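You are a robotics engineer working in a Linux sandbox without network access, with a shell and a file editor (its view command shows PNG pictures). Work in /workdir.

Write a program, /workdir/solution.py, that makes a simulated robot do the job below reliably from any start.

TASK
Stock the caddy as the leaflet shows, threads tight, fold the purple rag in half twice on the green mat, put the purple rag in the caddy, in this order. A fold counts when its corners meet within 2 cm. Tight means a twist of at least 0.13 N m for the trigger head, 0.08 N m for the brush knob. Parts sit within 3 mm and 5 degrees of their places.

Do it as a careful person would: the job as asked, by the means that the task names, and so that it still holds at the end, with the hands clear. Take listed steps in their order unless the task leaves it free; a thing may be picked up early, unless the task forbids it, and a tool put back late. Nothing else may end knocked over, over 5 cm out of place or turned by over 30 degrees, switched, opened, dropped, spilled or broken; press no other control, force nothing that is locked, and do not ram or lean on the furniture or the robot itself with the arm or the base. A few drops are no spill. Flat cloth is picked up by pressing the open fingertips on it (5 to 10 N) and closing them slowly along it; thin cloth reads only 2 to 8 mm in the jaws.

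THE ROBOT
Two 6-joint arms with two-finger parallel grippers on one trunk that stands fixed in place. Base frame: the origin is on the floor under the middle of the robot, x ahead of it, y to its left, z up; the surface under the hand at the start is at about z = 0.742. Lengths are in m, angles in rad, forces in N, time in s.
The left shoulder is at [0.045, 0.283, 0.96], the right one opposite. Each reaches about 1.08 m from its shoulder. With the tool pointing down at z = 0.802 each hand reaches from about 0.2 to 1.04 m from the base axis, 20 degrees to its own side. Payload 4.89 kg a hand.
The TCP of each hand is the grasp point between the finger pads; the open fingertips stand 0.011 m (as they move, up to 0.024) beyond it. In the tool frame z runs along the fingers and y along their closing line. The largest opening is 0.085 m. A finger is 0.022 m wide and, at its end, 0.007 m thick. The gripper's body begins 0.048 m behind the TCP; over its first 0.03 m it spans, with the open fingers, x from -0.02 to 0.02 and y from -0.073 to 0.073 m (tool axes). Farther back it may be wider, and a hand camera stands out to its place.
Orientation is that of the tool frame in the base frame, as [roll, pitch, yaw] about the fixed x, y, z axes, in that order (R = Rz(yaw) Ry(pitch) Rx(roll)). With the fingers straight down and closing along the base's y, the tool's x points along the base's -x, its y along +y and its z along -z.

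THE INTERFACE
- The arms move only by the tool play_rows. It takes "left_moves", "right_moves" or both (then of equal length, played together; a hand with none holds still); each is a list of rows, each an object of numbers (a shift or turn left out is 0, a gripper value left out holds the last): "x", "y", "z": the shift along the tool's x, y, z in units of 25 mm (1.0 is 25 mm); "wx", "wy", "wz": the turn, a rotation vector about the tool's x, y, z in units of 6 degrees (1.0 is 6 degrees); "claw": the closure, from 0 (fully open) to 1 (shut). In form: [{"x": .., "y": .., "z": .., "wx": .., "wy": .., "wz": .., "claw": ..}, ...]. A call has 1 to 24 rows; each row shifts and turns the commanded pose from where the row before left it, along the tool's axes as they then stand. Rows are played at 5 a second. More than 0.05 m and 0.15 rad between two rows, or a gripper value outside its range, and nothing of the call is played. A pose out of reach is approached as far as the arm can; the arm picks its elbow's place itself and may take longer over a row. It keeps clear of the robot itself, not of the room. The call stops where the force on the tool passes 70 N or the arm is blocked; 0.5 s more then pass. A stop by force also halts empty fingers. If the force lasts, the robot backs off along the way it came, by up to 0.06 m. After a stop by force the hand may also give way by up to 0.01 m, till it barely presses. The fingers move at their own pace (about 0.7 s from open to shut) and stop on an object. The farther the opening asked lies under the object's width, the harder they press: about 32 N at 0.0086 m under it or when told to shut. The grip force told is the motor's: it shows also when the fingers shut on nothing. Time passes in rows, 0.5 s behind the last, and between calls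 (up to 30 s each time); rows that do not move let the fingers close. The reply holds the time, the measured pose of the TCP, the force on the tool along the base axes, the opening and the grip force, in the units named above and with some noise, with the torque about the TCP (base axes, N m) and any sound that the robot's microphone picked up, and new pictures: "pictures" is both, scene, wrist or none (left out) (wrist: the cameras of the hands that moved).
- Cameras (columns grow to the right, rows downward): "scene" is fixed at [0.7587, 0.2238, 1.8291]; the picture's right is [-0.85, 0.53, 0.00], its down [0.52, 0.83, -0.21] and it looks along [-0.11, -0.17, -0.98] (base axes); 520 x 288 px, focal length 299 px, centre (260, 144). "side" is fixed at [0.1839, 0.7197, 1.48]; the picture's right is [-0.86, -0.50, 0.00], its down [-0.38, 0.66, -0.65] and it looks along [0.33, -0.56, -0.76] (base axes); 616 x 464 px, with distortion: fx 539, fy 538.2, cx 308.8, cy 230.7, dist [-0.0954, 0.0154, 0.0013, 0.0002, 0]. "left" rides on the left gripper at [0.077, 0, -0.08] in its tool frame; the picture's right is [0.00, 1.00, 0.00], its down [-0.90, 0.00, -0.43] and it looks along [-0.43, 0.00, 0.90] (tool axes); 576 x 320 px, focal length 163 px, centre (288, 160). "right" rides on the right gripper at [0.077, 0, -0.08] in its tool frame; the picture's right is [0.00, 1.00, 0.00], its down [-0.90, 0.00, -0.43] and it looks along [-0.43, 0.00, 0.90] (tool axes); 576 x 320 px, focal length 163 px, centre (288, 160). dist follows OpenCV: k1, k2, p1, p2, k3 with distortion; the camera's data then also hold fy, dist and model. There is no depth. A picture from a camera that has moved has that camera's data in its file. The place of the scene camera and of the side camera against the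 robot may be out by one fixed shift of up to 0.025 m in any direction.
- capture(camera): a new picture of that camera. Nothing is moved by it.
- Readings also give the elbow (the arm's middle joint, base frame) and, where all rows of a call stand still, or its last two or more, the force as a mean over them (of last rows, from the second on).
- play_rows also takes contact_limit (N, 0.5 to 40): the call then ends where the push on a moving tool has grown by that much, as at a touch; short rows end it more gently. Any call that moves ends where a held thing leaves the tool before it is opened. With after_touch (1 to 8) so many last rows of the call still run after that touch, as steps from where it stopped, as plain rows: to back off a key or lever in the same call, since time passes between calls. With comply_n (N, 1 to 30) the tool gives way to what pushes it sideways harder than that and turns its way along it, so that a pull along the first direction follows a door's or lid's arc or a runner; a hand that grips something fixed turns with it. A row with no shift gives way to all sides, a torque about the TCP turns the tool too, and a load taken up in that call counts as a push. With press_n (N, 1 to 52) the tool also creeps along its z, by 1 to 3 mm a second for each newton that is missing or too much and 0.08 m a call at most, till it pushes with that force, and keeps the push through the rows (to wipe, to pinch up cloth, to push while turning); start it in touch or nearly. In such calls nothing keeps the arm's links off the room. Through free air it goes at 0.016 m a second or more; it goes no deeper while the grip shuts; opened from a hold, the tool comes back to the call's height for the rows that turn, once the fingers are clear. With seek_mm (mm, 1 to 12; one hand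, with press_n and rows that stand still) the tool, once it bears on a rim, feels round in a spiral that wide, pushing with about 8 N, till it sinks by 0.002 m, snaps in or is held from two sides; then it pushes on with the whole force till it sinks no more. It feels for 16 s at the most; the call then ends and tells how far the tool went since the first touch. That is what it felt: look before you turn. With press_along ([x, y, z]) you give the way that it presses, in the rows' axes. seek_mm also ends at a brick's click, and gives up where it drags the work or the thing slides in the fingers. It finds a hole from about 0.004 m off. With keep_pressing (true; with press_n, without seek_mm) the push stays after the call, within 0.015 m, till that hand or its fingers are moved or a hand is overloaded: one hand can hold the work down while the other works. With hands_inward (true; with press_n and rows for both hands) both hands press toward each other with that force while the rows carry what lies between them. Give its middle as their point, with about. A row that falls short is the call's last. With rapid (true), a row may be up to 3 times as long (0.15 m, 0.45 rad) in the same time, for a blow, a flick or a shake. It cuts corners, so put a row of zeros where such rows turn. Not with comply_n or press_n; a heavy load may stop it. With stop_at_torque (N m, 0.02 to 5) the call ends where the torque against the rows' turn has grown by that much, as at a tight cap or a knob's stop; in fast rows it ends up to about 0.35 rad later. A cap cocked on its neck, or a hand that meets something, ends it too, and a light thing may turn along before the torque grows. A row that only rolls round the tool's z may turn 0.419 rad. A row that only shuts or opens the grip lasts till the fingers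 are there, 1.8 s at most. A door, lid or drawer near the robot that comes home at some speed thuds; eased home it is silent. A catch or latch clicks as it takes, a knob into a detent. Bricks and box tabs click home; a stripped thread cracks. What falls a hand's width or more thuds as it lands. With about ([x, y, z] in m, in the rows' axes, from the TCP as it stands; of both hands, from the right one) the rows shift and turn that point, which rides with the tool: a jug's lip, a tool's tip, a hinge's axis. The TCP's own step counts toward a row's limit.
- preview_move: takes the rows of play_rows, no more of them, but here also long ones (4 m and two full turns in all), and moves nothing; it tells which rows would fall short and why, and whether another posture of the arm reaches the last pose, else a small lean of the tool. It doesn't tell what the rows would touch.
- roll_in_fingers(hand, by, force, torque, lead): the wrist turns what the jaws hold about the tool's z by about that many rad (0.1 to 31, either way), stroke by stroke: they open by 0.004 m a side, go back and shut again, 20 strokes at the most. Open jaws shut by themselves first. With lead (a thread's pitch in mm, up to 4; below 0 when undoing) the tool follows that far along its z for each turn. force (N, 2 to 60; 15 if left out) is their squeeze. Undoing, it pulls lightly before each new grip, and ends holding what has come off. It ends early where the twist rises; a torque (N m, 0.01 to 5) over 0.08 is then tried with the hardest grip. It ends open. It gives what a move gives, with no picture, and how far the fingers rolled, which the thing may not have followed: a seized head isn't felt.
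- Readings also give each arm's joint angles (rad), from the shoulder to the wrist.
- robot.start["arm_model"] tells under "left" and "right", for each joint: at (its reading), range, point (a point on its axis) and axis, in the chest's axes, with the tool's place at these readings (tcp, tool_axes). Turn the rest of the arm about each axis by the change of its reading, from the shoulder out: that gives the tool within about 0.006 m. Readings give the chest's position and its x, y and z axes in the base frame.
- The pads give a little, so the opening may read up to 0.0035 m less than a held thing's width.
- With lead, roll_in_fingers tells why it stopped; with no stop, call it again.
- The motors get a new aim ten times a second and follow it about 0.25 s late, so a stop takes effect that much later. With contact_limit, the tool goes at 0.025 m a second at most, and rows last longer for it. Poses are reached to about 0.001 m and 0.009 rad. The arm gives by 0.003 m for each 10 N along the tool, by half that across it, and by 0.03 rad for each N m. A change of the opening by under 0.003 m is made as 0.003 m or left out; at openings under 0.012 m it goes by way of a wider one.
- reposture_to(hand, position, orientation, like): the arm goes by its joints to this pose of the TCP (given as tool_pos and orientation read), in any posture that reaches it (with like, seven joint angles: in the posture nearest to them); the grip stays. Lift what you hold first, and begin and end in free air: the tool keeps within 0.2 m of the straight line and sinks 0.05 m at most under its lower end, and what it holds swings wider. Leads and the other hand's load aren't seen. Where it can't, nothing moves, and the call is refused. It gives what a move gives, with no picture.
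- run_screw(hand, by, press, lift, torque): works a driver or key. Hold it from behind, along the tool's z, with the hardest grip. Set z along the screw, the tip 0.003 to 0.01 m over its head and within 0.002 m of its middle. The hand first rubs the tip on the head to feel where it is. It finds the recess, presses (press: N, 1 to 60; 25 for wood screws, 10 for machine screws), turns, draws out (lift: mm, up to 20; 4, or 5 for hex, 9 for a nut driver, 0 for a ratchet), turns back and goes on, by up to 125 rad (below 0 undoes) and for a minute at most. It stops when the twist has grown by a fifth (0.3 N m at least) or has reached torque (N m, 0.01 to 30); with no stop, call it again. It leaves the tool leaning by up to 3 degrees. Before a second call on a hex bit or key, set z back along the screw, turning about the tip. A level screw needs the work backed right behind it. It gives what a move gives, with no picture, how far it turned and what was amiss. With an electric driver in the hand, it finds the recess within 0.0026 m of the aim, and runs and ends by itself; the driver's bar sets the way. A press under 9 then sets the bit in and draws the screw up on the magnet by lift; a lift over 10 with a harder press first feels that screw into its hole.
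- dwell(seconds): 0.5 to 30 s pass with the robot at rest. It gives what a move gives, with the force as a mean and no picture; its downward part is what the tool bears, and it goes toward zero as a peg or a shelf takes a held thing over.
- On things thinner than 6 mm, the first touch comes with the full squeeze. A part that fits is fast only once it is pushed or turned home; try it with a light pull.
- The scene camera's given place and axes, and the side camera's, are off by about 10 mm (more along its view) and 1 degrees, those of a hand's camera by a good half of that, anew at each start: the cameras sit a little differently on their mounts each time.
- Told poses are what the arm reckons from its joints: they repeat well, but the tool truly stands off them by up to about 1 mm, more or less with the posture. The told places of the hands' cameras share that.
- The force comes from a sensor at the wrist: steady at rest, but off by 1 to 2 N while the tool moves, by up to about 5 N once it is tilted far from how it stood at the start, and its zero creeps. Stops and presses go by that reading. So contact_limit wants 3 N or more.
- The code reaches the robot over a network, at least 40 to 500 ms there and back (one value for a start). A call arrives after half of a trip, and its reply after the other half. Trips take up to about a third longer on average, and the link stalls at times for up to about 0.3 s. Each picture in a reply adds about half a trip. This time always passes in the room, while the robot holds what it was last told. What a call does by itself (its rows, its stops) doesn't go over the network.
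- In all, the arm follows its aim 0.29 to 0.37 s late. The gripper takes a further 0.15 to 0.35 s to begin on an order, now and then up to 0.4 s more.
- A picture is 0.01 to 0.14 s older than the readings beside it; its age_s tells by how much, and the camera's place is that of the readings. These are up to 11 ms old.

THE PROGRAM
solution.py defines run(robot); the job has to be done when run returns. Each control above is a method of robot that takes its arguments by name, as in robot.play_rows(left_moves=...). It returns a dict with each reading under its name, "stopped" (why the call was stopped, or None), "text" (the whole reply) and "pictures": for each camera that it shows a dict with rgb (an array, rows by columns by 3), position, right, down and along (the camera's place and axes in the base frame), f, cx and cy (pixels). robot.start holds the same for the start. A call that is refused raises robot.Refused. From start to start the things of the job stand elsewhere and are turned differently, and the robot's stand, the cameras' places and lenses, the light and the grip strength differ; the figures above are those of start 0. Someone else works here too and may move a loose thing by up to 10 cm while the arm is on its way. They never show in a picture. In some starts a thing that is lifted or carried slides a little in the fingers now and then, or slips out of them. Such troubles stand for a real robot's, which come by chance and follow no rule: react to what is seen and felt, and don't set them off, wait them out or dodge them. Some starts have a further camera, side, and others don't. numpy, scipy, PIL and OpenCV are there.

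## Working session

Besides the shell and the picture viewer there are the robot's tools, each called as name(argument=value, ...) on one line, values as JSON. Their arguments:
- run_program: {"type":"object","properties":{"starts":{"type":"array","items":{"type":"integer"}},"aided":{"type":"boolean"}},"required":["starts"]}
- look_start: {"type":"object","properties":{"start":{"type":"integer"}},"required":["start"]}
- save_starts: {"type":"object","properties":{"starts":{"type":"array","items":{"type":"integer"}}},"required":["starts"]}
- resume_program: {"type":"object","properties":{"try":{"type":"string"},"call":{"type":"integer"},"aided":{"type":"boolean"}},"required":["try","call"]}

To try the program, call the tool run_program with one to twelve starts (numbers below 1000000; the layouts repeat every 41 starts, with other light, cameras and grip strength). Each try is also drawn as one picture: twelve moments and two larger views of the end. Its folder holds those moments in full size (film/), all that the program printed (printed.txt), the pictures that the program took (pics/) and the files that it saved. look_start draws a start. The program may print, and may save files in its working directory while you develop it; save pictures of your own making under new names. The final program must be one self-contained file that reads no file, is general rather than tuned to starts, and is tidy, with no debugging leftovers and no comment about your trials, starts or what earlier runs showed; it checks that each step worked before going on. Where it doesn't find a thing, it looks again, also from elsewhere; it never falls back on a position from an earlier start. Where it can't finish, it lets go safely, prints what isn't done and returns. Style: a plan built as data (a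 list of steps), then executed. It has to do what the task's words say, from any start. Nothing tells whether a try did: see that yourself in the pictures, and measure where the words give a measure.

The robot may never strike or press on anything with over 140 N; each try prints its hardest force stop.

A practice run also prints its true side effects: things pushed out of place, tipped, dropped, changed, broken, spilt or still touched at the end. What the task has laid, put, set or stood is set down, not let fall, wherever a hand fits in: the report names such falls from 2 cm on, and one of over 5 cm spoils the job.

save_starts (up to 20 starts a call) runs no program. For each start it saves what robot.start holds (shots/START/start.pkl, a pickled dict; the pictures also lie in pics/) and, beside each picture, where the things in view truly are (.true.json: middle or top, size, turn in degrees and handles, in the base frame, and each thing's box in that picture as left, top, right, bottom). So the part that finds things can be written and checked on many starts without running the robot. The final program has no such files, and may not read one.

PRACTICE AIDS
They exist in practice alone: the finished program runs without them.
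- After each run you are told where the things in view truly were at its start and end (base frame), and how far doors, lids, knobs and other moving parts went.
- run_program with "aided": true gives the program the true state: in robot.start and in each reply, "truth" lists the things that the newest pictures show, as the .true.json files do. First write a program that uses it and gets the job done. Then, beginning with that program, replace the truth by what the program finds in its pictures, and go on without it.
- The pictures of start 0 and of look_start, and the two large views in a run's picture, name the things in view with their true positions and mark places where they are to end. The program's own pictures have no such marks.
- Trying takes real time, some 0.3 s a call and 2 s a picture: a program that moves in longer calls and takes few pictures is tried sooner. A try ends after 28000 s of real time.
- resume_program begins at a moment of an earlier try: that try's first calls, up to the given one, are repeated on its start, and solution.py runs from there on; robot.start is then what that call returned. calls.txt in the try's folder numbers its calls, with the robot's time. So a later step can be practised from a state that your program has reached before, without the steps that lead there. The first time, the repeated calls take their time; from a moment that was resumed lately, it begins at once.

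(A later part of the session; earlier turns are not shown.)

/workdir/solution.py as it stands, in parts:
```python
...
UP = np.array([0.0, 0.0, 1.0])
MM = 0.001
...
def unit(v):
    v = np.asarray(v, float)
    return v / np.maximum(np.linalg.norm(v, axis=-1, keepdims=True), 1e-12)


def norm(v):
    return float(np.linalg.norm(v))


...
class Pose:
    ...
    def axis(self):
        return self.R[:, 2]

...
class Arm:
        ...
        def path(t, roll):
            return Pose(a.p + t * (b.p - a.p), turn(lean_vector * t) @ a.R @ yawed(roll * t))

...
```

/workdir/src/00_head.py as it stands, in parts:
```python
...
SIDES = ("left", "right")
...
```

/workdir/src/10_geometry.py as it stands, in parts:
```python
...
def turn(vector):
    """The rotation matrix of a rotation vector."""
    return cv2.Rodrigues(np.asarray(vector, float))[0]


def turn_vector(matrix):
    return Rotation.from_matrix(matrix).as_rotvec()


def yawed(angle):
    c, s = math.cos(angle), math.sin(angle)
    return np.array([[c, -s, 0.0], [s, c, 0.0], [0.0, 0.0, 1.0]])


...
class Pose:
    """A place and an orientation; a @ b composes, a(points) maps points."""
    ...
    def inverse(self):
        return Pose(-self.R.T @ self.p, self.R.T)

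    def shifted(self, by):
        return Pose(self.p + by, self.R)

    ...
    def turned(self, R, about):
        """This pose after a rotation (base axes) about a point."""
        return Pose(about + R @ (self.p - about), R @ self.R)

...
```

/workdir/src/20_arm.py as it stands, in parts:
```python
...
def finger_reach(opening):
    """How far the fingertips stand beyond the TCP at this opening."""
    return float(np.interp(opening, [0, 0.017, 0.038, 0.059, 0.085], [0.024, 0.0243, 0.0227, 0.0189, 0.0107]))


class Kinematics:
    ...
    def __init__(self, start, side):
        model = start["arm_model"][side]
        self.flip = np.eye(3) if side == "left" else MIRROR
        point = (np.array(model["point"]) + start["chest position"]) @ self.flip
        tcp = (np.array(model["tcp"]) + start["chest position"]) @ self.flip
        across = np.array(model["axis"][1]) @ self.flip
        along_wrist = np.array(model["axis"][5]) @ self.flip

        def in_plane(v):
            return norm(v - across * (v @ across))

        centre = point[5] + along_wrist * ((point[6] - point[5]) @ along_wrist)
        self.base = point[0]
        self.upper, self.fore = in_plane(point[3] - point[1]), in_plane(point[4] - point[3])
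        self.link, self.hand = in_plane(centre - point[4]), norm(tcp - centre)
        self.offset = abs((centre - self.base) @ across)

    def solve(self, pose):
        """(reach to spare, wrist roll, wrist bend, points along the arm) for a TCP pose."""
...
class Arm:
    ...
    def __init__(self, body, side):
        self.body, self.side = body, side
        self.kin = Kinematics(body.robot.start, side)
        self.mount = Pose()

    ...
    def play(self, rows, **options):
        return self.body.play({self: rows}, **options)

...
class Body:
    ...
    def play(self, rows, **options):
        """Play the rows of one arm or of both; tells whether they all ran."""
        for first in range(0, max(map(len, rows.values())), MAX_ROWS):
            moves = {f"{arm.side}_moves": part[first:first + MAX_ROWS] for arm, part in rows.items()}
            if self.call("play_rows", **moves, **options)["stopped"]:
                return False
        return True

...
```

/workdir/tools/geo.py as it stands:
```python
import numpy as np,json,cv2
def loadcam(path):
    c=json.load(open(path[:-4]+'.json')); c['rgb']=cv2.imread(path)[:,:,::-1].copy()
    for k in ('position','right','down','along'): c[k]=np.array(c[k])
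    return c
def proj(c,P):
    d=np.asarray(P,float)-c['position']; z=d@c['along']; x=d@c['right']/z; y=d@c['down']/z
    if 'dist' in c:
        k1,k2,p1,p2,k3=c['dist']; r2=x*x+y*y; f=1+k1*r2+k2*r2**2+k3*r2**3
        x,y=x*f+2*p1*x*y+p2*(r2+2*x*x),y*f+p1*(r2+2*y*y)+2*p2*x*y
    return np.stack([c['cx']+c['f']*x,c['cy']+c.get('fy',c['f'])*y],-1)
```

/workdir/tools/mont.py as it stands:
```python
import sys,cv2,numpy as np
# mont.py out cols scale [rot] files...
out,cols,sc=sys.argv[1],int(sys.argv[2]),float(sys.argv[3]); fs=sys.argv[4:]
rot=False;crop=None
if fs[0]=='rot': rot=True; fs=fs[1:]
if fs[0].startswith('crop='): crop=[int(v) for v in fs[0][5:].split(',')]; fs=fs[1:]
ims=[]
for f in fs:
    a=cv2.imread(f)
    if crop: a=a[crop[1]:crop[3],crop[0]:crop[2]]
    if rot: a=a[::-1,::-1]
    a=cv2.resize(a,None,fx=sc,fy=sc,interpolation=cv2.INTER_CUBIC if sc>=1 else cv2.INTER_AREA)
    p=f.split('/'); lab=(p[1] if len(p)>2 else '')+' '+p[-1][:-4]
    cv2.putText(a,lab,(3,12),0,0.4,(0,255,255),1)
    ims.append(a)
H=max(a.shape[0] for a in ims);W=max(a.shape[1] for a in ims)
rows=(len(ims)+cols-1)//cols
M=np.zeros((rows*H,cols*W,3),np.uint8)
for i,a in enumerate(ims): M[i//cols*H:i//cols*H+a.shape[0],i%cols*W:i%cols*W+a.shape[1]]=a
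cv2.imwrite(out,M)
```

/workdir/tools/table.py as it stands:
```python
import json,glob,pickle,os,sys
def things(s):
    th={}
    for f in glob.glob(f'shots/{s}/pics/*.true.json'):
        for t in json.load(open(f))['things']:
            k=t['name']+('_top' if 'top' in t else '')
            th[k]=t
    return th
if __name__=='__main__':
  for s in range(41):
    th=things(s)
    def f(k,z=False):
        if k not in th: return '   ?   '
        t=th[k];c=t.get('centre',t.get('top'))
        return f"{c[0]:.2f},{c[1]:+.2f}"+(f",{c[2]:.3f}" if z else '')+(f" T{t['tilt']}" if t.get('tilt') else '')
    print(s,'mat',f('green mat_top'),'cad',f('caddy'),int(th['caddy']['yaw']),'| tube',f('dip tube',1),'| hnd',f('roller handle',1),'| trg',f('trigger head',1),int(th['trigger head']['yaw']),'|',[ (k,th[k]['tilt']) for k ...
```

run_program(starts=[1,5,12,22], aided=true)

```text
start 1: the program ran to its end; ended at 27 s after 25 calls; force stops 0; side effects: none; picture: runs/007_start1/film.png
truly, at the start (base frame, m): square bottle middle [0.565, -0.099, 0.806], turned 4.0 degrees; dip tube middle [0.55, 0.4, 0.814], turned -90.0 degrees; seat brush middle [0.565, -0.409, 0.765], turned 138.0 degrees; roller handle middle [0.838, 0.432, 0.818], turned -113.0 degrees; lint roll middle [0.511, -0.244, 0.78], turned 77.0 degrees; roll cover middle [0.771, -0.198, 0.78], turned -177.0 degrees; trigger head middle [0.685, 0.471, 0.756], turned 161.0 degrees; brush knob middle [0.708, -0.225, 0.755], turned -111.0 degrees; purple rag middle [0.699, -0.068, 0.761], its own corners [[0.671, -0.062, 0.744], [0.636, -0.149, 0.78], [0.665, -0.175, 0.744], [0.814, -0.041, 0.744]], 37% lying open; green mat top [0.65, -0.01, 0.742], turned 90.0 degrees;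 caddy top [0.714, 0.222, 0.747], turned -69.0 degrees; caddy middle [0.675, 0.207, 0.766], turned 111.0 degrees; waste tank middle [0.76, 0.53, 0.79], turned -90.0 degrees; tank lid middle [0.635, 0.53, 0.756], turned -90.0 degrees; chair kit leaflet middle [0.973, -0.059, 0.873], turned -88.0 degrees; vent cap middle [0.525, 0.555, 0.753], turned -90.0 degrees
truly, at the end (base frame, m): square bottle middle [0.565, -0.099, 0.806], turned 4.0 degrees; dip tube middle [0.55, 0.4, 0.814], turned -90.0 degrees; seat brush middle [0.565, -0.409, 0.765], turned 138.0 degrees; roller handle middle [0.838, 0.432, 0.818], turned -113.0 degrees; lint roll middle [0.511, -0.244, 0.78], turned 77.0 degrees; roll cover middle [0.771, -0.198, 0.78], turned -177.0 degrees; trigger head middle [0.685, 0.471, 0.756], turned 161.0 degrees; brush knob middle [0.708, -0.225, 0.755], turned -111.0 degrees; purple rag middle [0.699, -0.068, 0.761], its own corners [[0.671, -0.062, 0.744], [0.636, -0.149, 0.78], [0.665, -0.175, 0.744], [0.814, -0.041, 0.744]], 37% lying open; green mat top [0.65, -0.01, 0.742], turned 90.0 degrees; caddy top [0.714, 0.222, 0.747], turned -69.0 degrees; tank lid middle [0.635, 0.53, 0.756], turned -90.0 degrees; waste tank middle [0.76, 0.53, 0.79], turned -90.0 degrees; brush nozzle middle [0.745, 0.615, 0.791], turned 0.0 degrees; vent cap middle [0.525, 0.555, 0.753], turned -90.0 degrees; float middle [0.64, 0.615, 0.751], turned -90.0 degrees
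(0.20369656377339873, 0.11251720590282509, 0.0018071424676069554) [0.11, 0.4, 0.0, 1.445, 1.847, 1.573, 0.112]
(0.30331243786142925, 0.11358865373849594, 0.000588834378159955) [0.115, -0.044, 0.0, 1.784, 1.74, 1.571, 0.113]
real 23.185982942581177 3742.93567442894

start 5: the program ran to its end; ended at 30 s after 25 calls; force stops 0; side effects: none; picture: runs/007_start5/film.png
truly, at the start (base frame, m): square bottle middle [0.822, -0.472, 0.806], turned 113.0 degrees; dip tube middle [0.65, 0.3, 0.814], turned -90.0 degrees; seat brush middle [0.788, -0.351, 0.765], turned 158.0 degrees; roller handle middle [0.847, 0.196, 0.818], turned -89.0 degrees; lint roll middle [0.704, -0.45, 0.78], turned 83.0 degrees; roll cover middle [0.679, -0.285, 0.78], turned 37.0 degrees; trigger head middle [0.737, 0.3, 0.783], turned 0.0 degrees; brush knob middle [0.617, -0.114, 0.755], turned 151.0 degrees; purple rag middle [0.799, -0.168, 0.761], its own corners [[0.771, -0.162, 0.744], [0.736, -0.249, 0.78], [0.765, -0.275, 0.744], [0.914, -0.141, 0.744]], 37% lying open; green mat top [0.75, -0.11, 0.742], turned 90.0 degrees; caddy top [0.646, 0.044, 0.747], turned 90.0 degrees; caddy middle [0.688, 0.044, 0.766], turned -90.0 degrees; red lead middle [0.669, -0.644, 0.743]; red plug middle [0.784, -0.621, 0.747], turned 90.0 degrees; red plug middle [0.784, -0.667, 0.747], turned 90.0 degrees; vent cap middle [0.625, 0.455, 0.753], turned -90.0 degrees
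truly, at the end (base frame, m): square bottle middle [0.822, -0.472, 0.806], turned 113.0 degrees; dip tube middle [0.65, 0.3, 0.814], turned -90.0 degrees; seat brush middle [0.788, -0.351, 0.765], turned 158.0 degrees; roller handle middle [0.847, 0.196, 0.818], turned -89.0 degrees; lint roll middle [0.704, -0.45, 0.78], turned 83.0 degrees; roll cover middle [0.679, -0.285, 0.78], turned 37.0 degrees; trigger head middle [0.737, 0.3, 0.783], turned 0.0 degrees; brush knob middle [0.617, -0.114, 0.755], turned 151.0 degrees; purple rag middle [0.799, -0.168, 0.761], its own corners [[0.771, -0.162, 0.744], [0.736, -0.249, 0.78], [0.765, -0.275, 0.744], [0.914, -0.141, 0.744]], 37% lying open; green mat top [0.75, -0.11, 0.742], turned 90.0 degrees; caddy top [0.646, 0.044, 0.747], turned 90.0 degrees; tank lid middle [0.735, 0.43, 0.756], turned -90.0 degrees; waste tank middle [0.86, 0.43, 0.79], turned -90.0 degrees; vent cap middle [0.625, 0.455, 0.753], turned -90.0 degrees; caddy middle [0.688, 0.044, 0.766], turned -90.0 degrees; float middle [0.74, 0.515, 0.751], turned -90.0 degrees
(0.22212763081324793, 0.30110447925652867, -0.0003890196977318245) [0.302, 0.323, 0.0, 1.513, 1.836, 1.571, 0.302]
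(0.30063113241172773, -0.157639584669486, -0.0005592830828700854) [-0.157, 0.131, 0.0, 1.826, 1.957, 1.571, -0.157]
left 0 True (-0.03899472489241784, 0.006398006716815658, -0.0023880584586106245) [0.8456 0.2757 0.9924] [0.87344812 0.28       0.98823339]
real 25.03998374938965 3743.7815487384796

start 12: the program ran to its end; ended at 51 s after 31 calls; force stops 0; side effects: none; picture: runs/007_start12/film.png
truly, at the start (base frame, m): square bottle middle [0.624, -0.317, 0.806], turned -144.0 degrees; dip tube middle [0.45, 0.4, 0.814], turned -90.0 degrees; seat brush middle [0.491, -0.304, 0.765], turned -26.0 degrees; roller handle middle [0.597, 0.508, 0.765], turned 176.0 degrees; lint roll middle [0.422, -0.419, 0.78], turned 152.0 degrees; roll cover middle [0.405, -0.342, 0.78], turned 80.0 degrees; trigger head middle [0.745, 0.429, 0.775], turned 118.0 degrees; brush knob middle [0.397, -0.21, 0.755], turned -130.0 degrees; purple rag middle [0.601, -0.098, 0.758], its own corners [[0.572, -0.081, 0.744], [0.509, -0.143, 0.779], [0.545, -0.205, 0.744], [0.756, -0.065, 0.744]], 42% lying open; green mat top [0.55, -0.01, 0.742], turned 90.0 degrees; caddy top [0.546, 0.22, 0.747], turned 105.0 degrees; caddy middle [0.587, 0.231, 0.766], turned -75.0 degrees; torch middle [0.774, -0.55, 0.883], turned -90.0 degrees; red plug middle [0.584, -0.521, 0.747], turned 90.0 degrees; red plug middle [0.584, -0.567, 0.747], turned 90.0 degrees; red lead middle [0.469, -0.544, 0.743]
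truly, at the end (base frame, m): square bottle middle [0.624, -0.317, 0.806], turned -144.0 degrees; dip tube middle [0.45, 0.4, 0.814], turned -90.0 degrees; seat brush middle [0.491, -0.304, 0.765], turned -26.0 degrees; roller handle middle [0.597, 0.508, 0.765], turned 176.0 degrees; lint roll middle [0.422, -0.419, 0.78], turned 152.0 degrees; roll cover middle [0.405, -0.342, 0.78], turned 80.0 degrees; trigger head middle [0.745, 0.429, 0.775], turned 118.0 degrees; brush knob middle [0.397, -0.21, 0.755], turned -130.0 degrees; purple rag middle [0.601, -0.098, 0.758], its own corners [[0.572, -0.081, 0.744], [0.509, -0.143, 0.779], [0.545, -0.205, 0.744], [0.756, -0.065, 0.744]], 42% lying open; green mat top [0.55, -0.01, 0.742], turned 90.0 degrees; caddy top [0.546, 0.22, 0.747], turned 105.0 degrees; waste tank middle [0.663, 0.53, 0.79], turned -89.0 degrees; tank lid middle [0.535, 0.53, 0.756], turned -90.0 degrees; brush nozzle middle [0.645, 0.615, 0.791], turned 0.0 degrees; float middle [0.54, 0.615, 0.751], turned -90.0 degrees; vent cap middle [0.425, 0.555, 0.753], turned -90.0 degrees
(0.29283818009168294, 0.16004352817504605, -0.00040214066524661555) [0.161, 0.005, 0.0, 1.751, 1.754, 1.571, 0.161]
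(0.30332843526278963, 0.007676516623512959, 0.0005926361276687877) [0.007, 0.108, 0.0, 1.784, 1.892, 1.571, 0.007]
real 37.6239709854126 3759.256660461426

start 22: the program ran to its end; ended at 41 s after 29 calls; force stops 0; side effects: none; picture: runs/007_start22/film.png
truly, at the start (base frame, m): square bottle middle [0.534, -0.231, 0.806], turned 107.0 degrees; dip tube middle [0.55, 0.5, 0.814], turned -90.0 degrees; seat brush middle [0.743, -0.267, 0.765], turned -177.0 degrees; roller handle middle [0.952, 0.567, 0.76], turned 98.0 degrees; lint roll middle [0.695, -0.341, 0.78], turned -89.0 degrees; roll cover middle [0.627, -0.288, 0.78], turned -121.0 degrees; trigger head middle [0.729, 0.564, 0.755], turned 177.0 degrees; brush knob middle [0.562, 0.067, 0.755], turned -99.0 degrees; purple rag middle [0.685, -0.008, 0.759], its own corners [[0.651, 0.009, 0.744], [0.609, -0.072, 0.782], [0.65, -0.122, 0.744], [0.815, 0.034, 0.744]], 41% lying open; green mat top [0.65, 0.09, 0.742], turned 90.0 degrees; caddy top [0.643, 0.32, 0.747], turned 66.0 degrees; caddy middle [0.681, 0.303, 0.766], turned -114.0 degrees; red lead middle [0.569, -0.444, 0.743]; red plug middle [0.684, -0.421, 0.747], turned 90.0 degrees; red plug middle [0.684, -0.467, 0.747], turned 90.0 degrees
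truly, at the end (base frame, m): square bottle middle [0.534, -0.231, 0.806], turned 107.0 degrees; dip tube middle [0.55, 0.5, 0.814], turned -90.0 degrees; seat brush middle [0.743, -0.267, 0.765], turned -177.0 degrees; roller handle middle [0.952, 0.567, 0.76], turned 98.0 degrees; lint roll middle [0.695, -0.341, 0.78], turned -89.0 degrees; roll cover middle [0.627, -0.288, 0.78], turned -121.0 degrees; trigger head middle [0.729, 0.564, 0.755], turned 177.0 degrees; brush knob middle [0.562, 0.067, 0.755], turned -99.0 degrees; purple rag middle [0.685, -0.008, 0.759], its own corners [[0.651, 0.009, 0.744], [0.609, -0.072, 0.782], [0.65, -0.122, 0.744], [0.815, 0.034, 0.744]], 41% lying open; green mat top [0.65, 0.09, 0.742], turned 90.0 degrees; caddy top [0.643, 0.32, 0.747], turned 66.0 degrees; waste tank middle [0.76, 0.63, 0.79], turned -90.0 degrees; brush nozzle middle [0.745, 0.715, 0.791], turned 0.0 degrees; red lead middle [0.569, -0.444, 0.743]; blue lead middle [0.569, -0.536, 0.743]; light switch rocker middle [1.135, 0.6, 1.193], turned to 7.0 degrees (shut -7.0, open 7.0)
truly, parts that move: light switch rocker turns from -7 (shut) to 7 (open) degrees: 7 at the start, 7 to 7 on the way, 7 at the end
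(0.284455918542727, 0.09876045556180328, 0.00040536147198310985) [0.099, 0.058, 0.0, 1.724, 1.782, 1.571, 0.099]
(0.29318205372658857, 0.2601214393930374, -0.0003936427697551286) [0.262, 0.141, 0.0, 1.751, 1.892, 1.571, 0.26]
real 33.016141176223755 3753.992430448532
```

```bash
cd /workdir
cat > src/30_shapes.py <<'E'
# ---------------------------------------------------------------- shapes

def ring(radius, z, count=32, centre=(0, 0)):
    angles = np.arange(count) * 2 * math.pi / count
    return np.c_[centre[0] + radius * np.cos(angles), centre[1] + radius * np.sin(angles), np.full(count, z)]


def oblong(width, length, z, centre=(0, 0), bevel=0.0):
    x, y, b = width / 2, length / 2, bevel
    corners = [(x, y), (-x, y), (-x, -y), (x, -y)] if not b else [
        (x, y - b), (x - b, y), (b - x, y), (-x, y - b), (-x, b - y), (b - x, -y), (x - b, -y), (x, b - y)]
    return np.c_[np.array(corners) + centre, np.full(len(corners), z)]


class Solid:
    """A convex piece of a thing, given in mm, with sample points on its edges and its faces.

    A mouth is the outline of an opening in its top face. Colours name what its surface may look like.
    """

    def __init__(self, *outlines, colours=(), mouth=None, creases=True, spacing=3.0):
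        self.vertices = np.vstack(outlines) * MM
        self.colours = colours
        hull = ConvexHull(self.vertices)
        self.planes = np.unique(hull.equations.round(7), axis=0)
        edges = []
        for i, (corners, neighbours) in enumerate(zip(hull.simplices, hull.neighbors)):
            for k, j in enumerate(neighbours):
                a, b = hull.equations[i, :3], hull.equations[j, :3]
                if i < j and a @ b < 0.9999:
                    edges.append((*self.vertices[np.delete(corners, k)], a, b, creases and a @ b < 0.6))
        if mouth is not None:
            edges += [(a * MM, b * MM, UP, UP, True) for a, b in zip(mouth, np.roll(mouth, 1, 0))]
        samples = []
        for start, end, a, b, sharp in edges:
            count = max(1, round(norm(end - start) / (spacing * MM)))
            samples += [(start + (end - start) * (i + 0.5) / count, unit(end - start), a, b, sharp) for i in range(count)]
        self.samples = [np.array(column) for column in zip(*samples)]
        triangles = self.vertices[hull.simplices]
        areas = np.linalg.norm(np.cross(triangles[:, 1] - triangles[:, 0], triangles[:, 2] - triangles[:, 0]), axis=1) / 2
        random = np.random.default_rng(0)
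        picks = random.choice(len(areas), int(np.clip(areas.sum() / (2 * spacing * MM) ** 2, 24, 400)), p=areas / areas.sum())
        self.skin = np.einsum("nk,nkd->nd", random.dirichlet([1, 1, 1], len(picks)), triangles[picks])
        self.skin_normals = hull.equations[picks, :3]

    def depth(self, points):
        """Roughly how far points lie outside (negative: inside)."""
        return (points @ self.planes[:, :3].T + self.planes[:, 3]).max(-1)

    def hides(self, eye, points, slack=0.4 * MM):
        """Whether the piece stands between the eye and these points."""
        at_eye = self.planes[:, :3] @ eye + self.planes[:, 3] + slack
        rate = (points - eye) @ self.planes[:, :3].T
        t = -at_eye / np.where(abs(rate) < 1e-12, 1e-12, rate)
        enter = np.where(rate <= -1e-12, t, 0).max(1)
        leave = np.where(rate > -1e-12, t, 1).min(1)
        return enter < np.minimum(leave, 1)


def rod(diameter, bottom, top, centre=(0, 0), bore=0, **options):
    mouth = ring(bore / 2, top, centre=centre) if bore else None
    return Solid(ring(diameter / 2, bottom, centre=centre), ring(diameter / 2, top, centre=centre), mouth=mouth, **options)


def block(width, length, bottom, top, centre=(0, 0), wall=0, bevel=0, **options):
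    mouth = oblong(width - 2 * wall, length - 2 * wall, top, centre) if wall else None
    return Solid(oblong(width, length, bottom, centre, bevel), oblong(width, length, top, centre, bevel), mouth=mouth, **options)


def slab(profile, thickness, **options):
    """An outline in x and z, drawn out along y."""
    x, z = np.array(profile, float).T
    return Solid(*[np.c_[x, np.full(len(x), y), z] for y in (-thickness / 2, thickness / 2)], **options)


class Shape:
    """A thing made of solids, with its origin under its axis."""

    def __init__(self, *solids):
        self.solids = solids
        self.points, self.along, self.face_a, self.face_b, self.sharp = [
            np.concatenate(column) for column in zip(*[solid.samples for solid in solids])]
        self.vertices = np.vstack([solid.vertices for solid in solids])
        self.skin = np.vstack([solid.skin for solid in solids])
        self.skin_normals = np.vstack([solid.skin_normals for solid in solids])
        self.skin_owner = np.concatenate([np.full(len(solid.skin), i) for i, solid in enumerate(solids)])
        self.height = self.vertices[:, 2].max()
        self.middle = (self.vertices.min(0) + self.vertices.max(0)) / 2
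        self.radius = np.linalg.norm(self.vertices - self.middle, axis=1).max()

    def hides(self, eye, points):
        return np.any([solid.hides(eye, points) for solid in self.solids], axis=0)

    def depth(self, points):
        return np.min([solid.depth(points) for solid in self.solids], axis=0)

    def edges_from(self, eye):
        """The edge samples that show from this place, and which of them lie on an outline."""
        sight = eye - self.points
        a, b = (sight * self.face_a).sum(1) > 0, (sight * self.face_b).sum(1) > 0
        shown = np.flatnonzero((a != b) | (a & b & self.sharp))
        shown = shown[~self.hides(eye, self.points[shown])]
        return shown, (a != b)[shown]


E
cat > tools/load.py <<'E'
import sys,glob,pickle,os,time
os.chdir('/workdir')
for f in sorted(glob.glob('src/*.py')): exec(compile(open(f).read(),f,'exec'))
np.set_printoptions(precision=4,suppress=True,linewidth=200)
E
python3 - <<'E'
import sys; sys.path.insert(0,'tools')
from geo import *; from table import things
import pickle
np.set_printoptions(precision=2,suppress=True,linewidth=200)
S={}
for s in range(60):
    th=things(s); m=np.array(th['green mat_top']['top'])
    for h in ('left','right'):
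        c=loadcam(f'shots/{s}/pics/000_{h}.png'); im=cv2.GaussianBlur(c['rgb'].astype(np.float32),(0,0),0.8)+4
        def col(P):
            uv=proj(c,np.atleast_2d(P)).round().astype(int); ok=(uv[:,0]>0)&(uv[:,0]<576)&(uv[:,1]>0)&(uv[:,1]<185)
            if ok.sum()==0: return None
            v=np.log(im[uv[ok,1],uv[ok,0]]); v=np.c_[v[:,0]-v[:,1],v[:,2]-v[:,1],v.mean(1)]
            return np.median(v,0)
        g=np.random.uniform(-1,1,(300,3))*[.19,.44,0]
        mat=col(m+g)
        if mat is None: continue
        S.setdefault('mat',[]).append(mat)
        pts={'table':m+[0,-.5,0]+g*[1,.1,0],'beige':m+[-.16,.65,0]+g*[.1,.3,0],'caddy':np.array(th['caddy_top']['top'])+g*[.3,.15,0],'rag':np.array(th['purple rag']['centre'])+g*[.15,.07,0],'wood':m+[0,.41,.008]+g*[.5,.03,0]}
        for n in ('square bottle','seat brush','roller handle','lint roll','roll cover','brush knob'):
            if n in th: pts[n]=np.array(th[n]['centre'])+([0,0,.005] if n=='seat brush' else 0)+np.random.uniform(-.004,.004,(9,3))
        for n,P in pts.items():
            v=col(P)
            if v is not None: S.setdefault(n,[]).append(v-mat)
for n,v in S.items():
    v=np.array(v); print(n,len(v),*np.percentile(v,[3,20,50,80,97],axis=0).T)
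E
```

```text
mat 120 [-0.36 -0.32 -0.29 -0.27 -0.23] [-0.18 -0.14 -0.11 -0.08 -0.03] [4.29 4.38 4.47 4.58 4.69]
table 110 [-0.32  0.25  0.26  0.26  0.27] [-0.14  0.12  0.13  0.13  0.14] [-0.13  0.41  0.49  0.52  0.57]
beige 56 [0.31 0.31 0.32 0.33 0.33] [-0.04 -0.03 -0.02 -0.02 -0.01] [0.53 0.65 0.71 0.75 0.8 ]
caddy 119 [-0.15 -0.13 -0.1  -0.07 -0.04] [0.36 0.38 0.4  0.41 0.43] [0.22 0.28 0.33 0.37 0.43]
rag 107 [0.42 0.43 0.44 0.45 0.46] [0.37 0.4  0.41 0.42 0.44] [0.1  0.28 0.32 0.38 0.43]
wood 98 [0.35 0.43 0.44 0.45 0.47] [-0.24 -0.22 -0.2  -0.19  0.03] [0.09 0.25 0.31 0.36 0.42]
seat brush 102 [0.37 0.47 0.52 0.55 0.57] [-0.32 -0.29 -0.22 -0.14  0.02] [-0.08  0.11  0.21  0.28  0.44]
roller handle 34 [0.85 0.88 0.92 0.96 1.  ] [-0.91 -0.77 -0.73 -0.61 -0.52] [-0.52 -0.42 -0.29 -0.13  0.06]
lint roll 90 [0.22 0.24 0.26 0.3  0.54] [-0.22  0.07  0.08  0.09  0.1 ] [-1.64  0.2   0.45  0.54  0.79]
roll cover 79 [0.41 0.67 0.71 0.76 0.78] [-0.4  -0.37 -0.34 -0.28 -0.04] [-0.3  -0.2  -0.12  0.15  0.61]
brush knob 92 [0.54 0.99 1.14 1.23 1.28] [-0.12 -0.05  0.01  0.05  0.07] [-0.84 -0.64 -0.05  0.11  0.25]
square bottle 72 [-0.64 -0.56 -0.51 -0.39 -0.14] [-0.21 -0.2  -0.18 -0.14 -0.06] [-0.4  -0.25 -0.17 -0.05  0.3 ]
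```

```bash
cd /workdir; cat > src/35_models.py <<'E'
# ---------------------------------------------------------------- the things of the job (sizes in mm)

MAT = Shape(block(392, 892, -2, 0, colours=("mat",), spacing=12))
BLUE = {"colours": ("blue",), "spacing": 4}
CADDY = Shape(
    block(202, 208, 0, 30, (0, -42), wall=4, **BLUE), block(190, 84, 0, 5, (0, 104), **BLUE),
    block(60, 60, 5, 48, (-62, 104), wall=3.5, **BLUE), block(45, 79, 5, 20, (2, 104), wall=3, **BLUE),
    rod(32, 5, 45, (66, 104), bore=24, **BLUE))


E
cat > src/40_vision.py <<'E'
# ---------------------------------------------------------------- pictures

CAMERA = Pose([0.077, 0, -0.0806], np.array([[0, 1, 0], [-0.9028, 0, -0.43], [-0.43, 0, 0.9028]]).T)
MAT_TINT = np.array([-0.29, -0.11])
# Tints are log(red / green) and log(blue / green), less those of the mat in the same picture.
TINTS = {
    "mat": [(0, 0), (-0.05, -0.02), (0.05, 0.02)],
    "grey": [(0.26, 0.13), (0.26, 0.08), (0.22, 0.16), (0.2, 0.09)],
    "beige": [(0.33, -0.02), (0.32, 0.03)],
    "blue": [(-0.1, 0.4), (-0.3, 0.45), (-0.55, 0.5), (-0.05, 0.3)],
    "purple": [(0.44, 0.41), (0.35, 0.26), (0.55, 0.6)],
    "wood": [(0.44, -0.2), (0.52, -0.28), (0.5, -0.45), (0.4, -0.12)],
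    "amber": [(0.71, -0.34), (0.68, -0.22), (0.62, -0.3)],
    "orange": [(0.92, -0.73), (0.85, -0.5), (1.1, -0.7), (0.9, -1.1)],
    "red": [(1.14, 0.0), (0.85, 0.08), (1.5, 0.0), (1.15, -0.2)],
    "green": [(-0.5, -0.18), (-0.25, -0.12), (-0.9, -0.25)],
}
COLOURS = [*TINTS, "dark"]


def tint_table():
    steps = (np.arange(256) - 128) / 64
    grid = np.stack(np.meshgrid(steps, steps, indexing="ij"), -1)
    gaps = [np.min([np.linalg.norm(grid - tint, axis=-1) for tint in tints], axis=0) for tints in TINTS.values()]
    return np.argmin(gaps, axis=0).astype(np.uint8)


TINT_TABLE = tint_table()


def sample(image, uv):
    """The image's values at these pixel places."""
    flat = np.asarray(uv, np.float32).reshape(-1, 2)
    rows = np.resize(flat, (-(-len(flat) // 1024), 1024, 2))
    values = cv2.remap(image, rows, None, cv2.INTER_LINEAR, borderMode=cv2.BORDER_REPLICATE)
    return values.reshape(-1, *image.shape[2:])[:len(flat)].reshape(*uv.shape[:-1], *image.shape[2:])


def gripper_shape(opening):
    """The gripper and the wrist in the tool frame: fingers, their links, palm, camera, wrist."""
    half, tip = opening / 2 / MM, finger_reach(opening) / MM
    solids = []
    for sign in (-1, 1):
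        def cut(width, inner, outer, z):
            return oblong(width, outer - inner, z, (0, sign * (inner + outer) / 2))
        solids += [Solid(cut(22, half, half + 7, tip), cut(22, half, half + 9, tip - 20), cut(24, half, half + 14, tip - 38)),
                   Solid(cut(28, half + 1, half + 17, tip - 38), cut(38, half + 2, half + 30, tip - 56),
                         cut(40, 2, min(73, half + 48), -66), cut(40, 0, min(66, half + 50), -92))]
    return Shape(*solids, block(42, 76, -80, -48), rod(84, -200, -78), block(62, 44, -112, -72, (66, 0)),
                 block(44, 44, -100, -66, (80, 0)), rod(100, -300, -200))


class View:
    """A picture with its camera, and the colour name of each pixel."""

    def __init__(self, picture, arm=None):
        self.arm, self.focal = arm, picture["f"]
        self.centre = np.array([picture["cx"], picture["cy"]]) - 0.5
        axes = np.array([picture[name] for name in ("right", "down", "along")]).T
        self.told = Pose(picture["position"], Rotation.from_matrix(axes).as_matrix())
        rgb = np.asarray(picture["rgb"], np.float32)
        self.size = np.array(rgb.shape[1::-1])
        self.name_colours(rgb)
        self.image = cv2.GaussianBlur(rgb, (0, 0), 0.6) / self.brightness
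        self.tool, self.opening = (arm.pose, arm.opening) if arm else (None, None)
        self.blind = None

    def name_colours(self, rgb):
        logs = np.log(cv2.GaussianBlur(rgb, (0, 0), 0.8) + 4)
        tint, light = logs[..., ::2] - logs[..., 1:2], logs.mean(-1)
        cast, level = self.arm.cast if self.arm else (MAT_TINT, 4.5)
        for radius in (0.13, 0.08, 0.05):
            near = (np.linalg.norm(tint - cast, axis=-1) < radius) & (light > 3.7)
            if near.mean() > 0.02:
                cast, level = np.median(tint[near], axis=0), np.median(light[near])
        if self.arm:
            self.arm.cast = cast, level
        self.tint, self.light, self.brightness = tint - cast, light - level, math.exp(level)
        index = np.clip(self.tint * 64 + 128.5, 0, 255).astype(int)
        self.labels = TINT_TABLE[index[..., 0], index[..., 1]]
        dull = np.isin(self.labels, [COLOURS.index(name) for name in ("grey", "beige", "purple")])
        self.labels[dull & (self.light < -0.25) & (self.tint[..., 1] < 0.3)] = COLOURS.index("dark")

    @property
    def pose(self):
        return self.told @ self.arm.mount if self.arm else self.told

    def project(self, points):
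        local = self.pose.local(points)
        return self.centre + self.focal * local[..., :2] / np.maximum(local[..., 2:], 1e-3)

    def rays(self, uv):
        flat = (np.asarray(uv, float) - self.centre) / self.focal
        return unit(np.concatenate([flat, np.ones_like(flat[..., :1])], -1) @ self.pose.R.T)

    def on_plane(self, uv, z):
        rays, eye = self.rays(uv), self.pose.p
        return eye + rays * ((z - eye[2]) / np.minimum(rays[..., 2], -1e-3))[..., None]

    def mask(self, *colours):
        return np.isin(self.labels, [COLOURS.index(name) for name in colours])

    def silhouette(self, shape, pose, grow=0):
        mask = np.zeros(self.size[::-1], np.uint8)
        for solid in shape.solids:
            points = pose(solid.vertices)
            ahead = self.pose.local(points)[:, 2] > 0.01
            if ahead.sum() > 2:
                outline = np.clip(self.project(points[ahead]), -2000, 2000)
                cv2.fillConvexPoly(mask, cv2.convexHull((outline * 16).astype(np.int32)), 1, shift=4)
        return cv2.dilate(mask, np.ones((2 * grow + 1,) * 2, np.uint8)) > 0

    def sees(self, uv):
        """Whether these pixels lie in the picture and clear of the hand's own fingers."""
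        if self.blind is None:
            self.blind = np.zeros(self.size[::-1], bool)
            if self.arm:
                self.blind = self.silhouette(Shape(*gripper_shape(self.opening).solids[:5]), self.tool, 6)
        inside = ((uv > 2) & (uv < self.size - 3)).all(-1)
        pixel = np.clip(uv + 0.5, 0, self.size - 1).astype(int)
        return inside & ~self.blind[pixel[..., 1], pixel[..., 0]]

    def labels_at(self, points):
        """The colour numbers under these points; -1 where the picture doesn't show them."""
        uv = self.project(points)
        pixel = np.clip(uv + 0.5, 0, self.size - 1).astype(int)
        return np.where(self.sees(uv), self.labels[pixel[..., 1], pixel[..., 0]].astype(np.int8), -1)


# ---------------------------------------------------------------- fitting shapes to pictures

ON_TABLE = (0.05, 0.05, 0.0005, 0.001, 0.001, 1.0)
ANY_WAY = (0.05, 0.05, 0.05, 0.5, 0.5, 0.5)
MOUNT_PLAY = np.array([0.006, 0.006, 0.006, 0.01, 0.01, 0.01])
EDGE_STRENGTH = 0.035


class Sighting:
    """A shape at a pose, and how far a fit may shift and turn it along the given axes."""

    def __init__(self, shape, pose, play=ON_TABLE, axes=None):
        self.shape, self.pose, self.guess = shape, pose, pose
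        self.play, self.axes = np.array(play), np.eye(3) if axes is None else axes
        self.score = 0.0

    @property
    def middle(self):
        return self.pose(self.shape.middle)

    def drift(self):
        """The shift and turn since the first guess, along the axes of its play."""
        shift = self.middle - self.guess(self.shape.middle)
        return np.r_[shift @ self.axes, turn_vector(self.pose.R @ self.guess.R.T) @ self.axes]

    def nudge(self, step):
        self.pose = self.pose.turned(turn(self.axes @ step[3:]), self.middle).shifted(self.axes @ step[:3])


def edge_samples(view, sighting, others=(), outline_only=False):
    """Points on the shape's visible edges, their pixels, and the outward directions across them."""
    shape, pose, eye = sighting.shape, sighting.pose, view.pose.p
    index, outline = shape.edges_from(pose.local(eye))
    index = index[outline] if outline_only else index
    points = pose(shape.points[index])
    uv = view.project(points)
    keep = view.sees(uv)
    for other in others:
        if other is not sighting and keep.any():
            keep[keep] = ~other.shape.hides(other.pose.local(eye), other.pose.local(points[keep]))
    index, points, uv = index[keep], points[keep], uv[keep]
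    along = unit(view.project(points + MM * shape.along[index] @ pose.R.T) - uv)
    across = np.c_[-along[:, 1], along[:, 0]]
    outward = view.project(points + MM * (shape.face_a[index] + shape.face_b[index]) @ pose.R.T) - uv
    return points, uv, across * np.where((outward * across).sum(1) < 0, -1, 1)[:, None]


def find_edges(view, uv, across, reach, colours=None):
    """For each pixel, the offset across to the likeliest edge within reach, and its weight.

    With colours, the edge is where those colours end; else it is any step in the picture.
    """
    offsets = np.arange(-reach - 1.5, reach + 1.6, 0.5)
    spots = uv[:, None] + offsets[:, None] * across[:, None]
    along = np.c_[across[:, 1], -across[:, 0]][:, None]
    image = cv2.GaussianBlur(view.mask(*colours).astype(np.float32), (0, 0), 1.0) if colours else view.image
    profile = sum(sample(image, spots + side * along) for side in (-1, 0, 1)) / 3
    slope = profile[:, :-2] - profile[:, 2:]
    strength = np.maximum(slope, 0) * 0.3 if colours else np.linalg.norm(slope, axis=-1)
    before, here, after = strength[:, :-2], strength[:, 1:-1], strength[:, 2:]
    offsets = offsets[2:-2]
    firm = here / (here + EDGE_STRENGTH * 2)
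    merit = np.where((here >= before) & (here > after), firm * np.exp(-0.7 * (offsets / reach) ** 2), 0)
    rows, best = np.arange(len(uv)), merit.argmax(1)
    a, b, c = before[rows, best], here[rows, best], after[rows, best]
    offset = offsets[best] + 0.25 * np.clip((c - a) / np.maximum(2 * b - a - c, 1e-9), -1, 1)
    return offset, np.where(merit[rows, best] > 0, b ** 2 / (b ** 2 + EDGE_STRENGTH ** 2), 0)


def fit(views, sightings, reaches=(3, 2, 1.5, 1.5), by_colour=False, arms=(), others=()):
    """Move the sightings, and the camera mounts of these arms, till the shapes' edges meet those in the views."""
    first = {item: 6 * i for i, item in enumerate([*sightings, *arms])}
    for reach in reaches:
        blocks, offsets, weights = [], [], []
        for sighting in sightings:
            colours = {name for solid in sighting.shape.solids for name in solid.colours} if by_colour else None
            hits = []
            for view in views:
                points, uv, across = edge_samples(view, sighting, [*sightings, *others], by_colour)
                if not len(points):
                    continue
                offset, weight = find_edges(view, uv, across, reach, colours)
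                local = view.pose.local(points)
                slope = np.c_[across, -(across * local[:, :2]).sum(1) / local[:, 2]] * view.focal / local[:, 2:]
                world = slope @ view.pose.R.T
                rows = np.zeros((len(points), 6 * len(first)))
                rows[:, first[sighting]:][:, :6] = np.c_[world @ sighting.axes, np.cross(points - sighting.middle, world) @ sighting.axes]
                if view.arm in arms:
                    rows[:, first[view.arm]:][:, :6] = -np.c_[slope, np.cross(local, slope)]
                blocks.append(rows), offsets.append(offset), weights.append(weight)
                hits.append(weight * np.exp(-(offset / 0.9) ** 2))
            sighting.seen = sum(map(len, hits))
            sighting.score = float(np.concatenate(hits).mean()) if hits else 0.0
        if not blocks:
            return
        jacobian, offset, weight = np.vstack(blocks), np.concatenate(offsets), np.concatenate(weights)
        firmness = 1.0 / np.concatenate([s.play for s in sightings] + [MOUNT_PLAY] * len(arms)) ** 2
        drift = np.concatenate([s.drift() for s in sightings] + [np.r_[a.mount.p, turn_vector(a.mount.R)] for a in arms])
        step = np.zeros(len(drift))
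        for scale in (reach, reach / 2, reach / 3):
            trust = weight / (1 + ((offset - jacobian @ step) / scale) ** 2) / reach ** 2
            step = np.linalg.solve(jacobian.T @ (jacobian * trust[:, None]) + np.diag(firmness),
                                   jacobian.T @ (trust * offset) - firmness * drift)
        for sighting in sightings:
            sighting.nudge(step[first[sighting]:][:6])
        for arm in arms:
            part = step[first[arm]:][:6]
            arm.mount = arm.mount @ Pose(part[:3], turn(part[3:]))


E
sed -i 's/        self.mount = Pose()/        self.mount, self.cast = Pose(), (MAT_TINT, 4.5)/' src/20_arm.py
cat >> tools/load.py <<'E'
sys.path.insert(0,'tools')
from geo import loadcam
class FakeArm:
    def __init__(s,side): s.side=side; s.mount=Pose(); s.cast=(MAT_TINT,4.5); s.pose=None; s.opening=0.085
def views_from_pics(run,arms=None):
    arms=arms or {h:FakeArm(h) for h in SIDES}; out=[]
    for f in sorted(glob.glob(f'{run}/pics/*.png')):
        h=f[:-4].split('_')[-1]
        if h not in arms: continue
        c=loadcam(f); a=arms[h]
        a.pose=Pose(c['position'],np.array([c['right'],c['down'],c['along']]).T)@CAMERA.inverse()
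        v=View(c,a); v.tag=os.path.basename(f)[:-4]; v.rgb=c['rgb']; out.append(v)
    return arms,out
def views_from_log(run):
    d=pickle.load(open(f'{run}/log.pkl','rb')); arms={h:FakeArm(h) for h in SIDES}; out=[]
    for e in d['log']:
        a=arms[e['side']]; a.pose=Pose(e['p'],e['R']); a.opening=e['w']
        v=View(e['pic'],a); v.tag=e['tag']; v.rgb=e['pic']['rgb']; out.append(v)
    T={t['name']+('_top' if 'top' in t else ''):t for t in d['truth']}
    return arms,out,T
PAL=dict(mat=(40,90,50),grey=(160,160,160),beige=(220,210,170),blue=(40,90,220),purple=(170,60,220),wood=(130,90,30),amber=(255,190,90),orange=(255,100,0),red=(220,0,40),green=(0,255,80),dark=(20,20,20))
def labelimg(v): return np.array([PAL[c] for c in COLOURS],np.uint8)[v.labels]
def overlay(v,sightings,centre=None,half=60,sc=4,labels=False,base=None):
    im=base if base is not None else labelimg(v) if labels else v.rgb
    c=v.project(centre) if centre is not None else v.centre
    hw,hh=(half,half) if np.isscalar(half) else half
    M=np.array([[sc,0,sc*(hw-c[0])],[0,sc,sc*(hh-c[1])]],float)
    o=cv2.warpAffine(im,M,(int(2*hw*sc),int(2*hh*sc)),flags=cv2.INTER_CUBIC)
    for s in sightings:
        _,uv,_=edge_samples(v,s,sightings)
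        for u in uv@M[:,:2].T+M[:,2]: cv2.circle(o,tuple((u*8).round().astype(int).tolist()),6,(255,255,0),-1,cv2.LINE_AA,3)
    return o
def save(ims,cols,name='a'):
    H=max(a.shape[0] for a in ims);W=max(a.shape[1] for a in ims); rows=(len(ims)+cols-1)//cols
    M=np.zeros((rows*H,cols*W,3),np.uint8)
    for i,a in enumerate(ims): M[i//cols*H:i//cols*H+a.shape[0],i%cols*W:i%cols*W+a.shape[1]]=a
    cv2.imwrite(f'view/{name}.png',M[:,:,::-1])
def truthpose(t,shape):
    return Pose([t['centre'][0],t['centre'][1],t['foot_top_z'][0]],yawed(math.radians(t['yaw'])))
E
cat > tools/t2.py <<'E'
exec(open('/workdir/tools/load.py').read())
for run in ['runs/007_start1','runs/007_start5','runs/007_start12','runs/007_start22']:
    t0=time.time(); arms,V,T=views_from_log(run); V=[v for v in V if v.tag in('survey','start')]
    mat=Sighting(MAT,Pose(T['green mat_top']['top'])); cad=Sighting(CADDY,truthpose(T['caddy'],CADDY))
    A=list(arms.values())
    fit(V,[mat,cad],(10,6,4),True,A); fit(V,[mat,cad],(3,2,1.5,1.5),False,A)
    print(run,mat.drift()*1000,cad.drift()*1000,mat.score,cad.score,time.time()-t0)
    for a in A: print('  ',a.mount.p*1000,turn_vector(a.mount.R)*1000)
save([labelimg(V[4]),labelimg(V[9]),overlay(V[4],[mat,cad],None,(288,160),1,base=np.where(V[4].blind[...,None],V[4].rgb//2+100,V[4].rgb)),V[9].rgb],2)
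E
python3 tools/t2.py
```

```text
runs/007_start1 [-1.2627  3.4962  1.3926 -0.6782 -2.2797  6.6914] [-0.3128  2.3652 -2.3994  1.054   0.9564 -6.6152] 0.5497530647138926 0.6117168917777706 2.3681914806365967
   [-2.4689  1.2686 -3.7351] [1.8051 1.7544 3.4027]
   [ 5.3839 -4.5618  4.6423] [5.7171 6.7389 0.0106]
runs/007_start5 [-0.4425  1.0387  1.7327  1.3931 -2.6573  3.3145] [ 1.0687  0.6211 -2.8268  0.4171  0.1264  3.7005] 0.5656220999458045 0.584865789232272 1.644282341003418
   [-3.1664  8.3533  1.7382] [ 2.8388 -8.9541 -4.3353]
   [-0.4817 -2.6535  3.0842] [ 2.6937 -1.3566 -8.1084]
runs/007_start12 [-1.3423  0.4759  1.3299  0.7476 -2.9803  1.0917] [ 0.5541  0.0697 -2.5359  0.9565 -0.2232 -8.6112] 0.5713612082675482 0.6387871025400889 1.5856611728668213
   [-5.2715 -4.163   7.1595] [10.0073 -6.6798 -3.5069]
   [ 0.1536  2.518  18.8194] [3.9479 4.6772 1.2437]
runs/007_start22 [-2.1019  1.8994  1.1868 -0.0168 -3.1761  3.885 ] [-0.8227  0.4241 -3.0101  0.8138 -0.3063  5.4238] 0.6104482086067289 0.6264454429597333 1.564537763595581
   [-1.0407  4.6446 -5.2601] [ 8.7161 -2.1585 -4.383 ]
   [1.9072 3.2951 2.1862] [-2.1391 10.1431 -1.0442]
```

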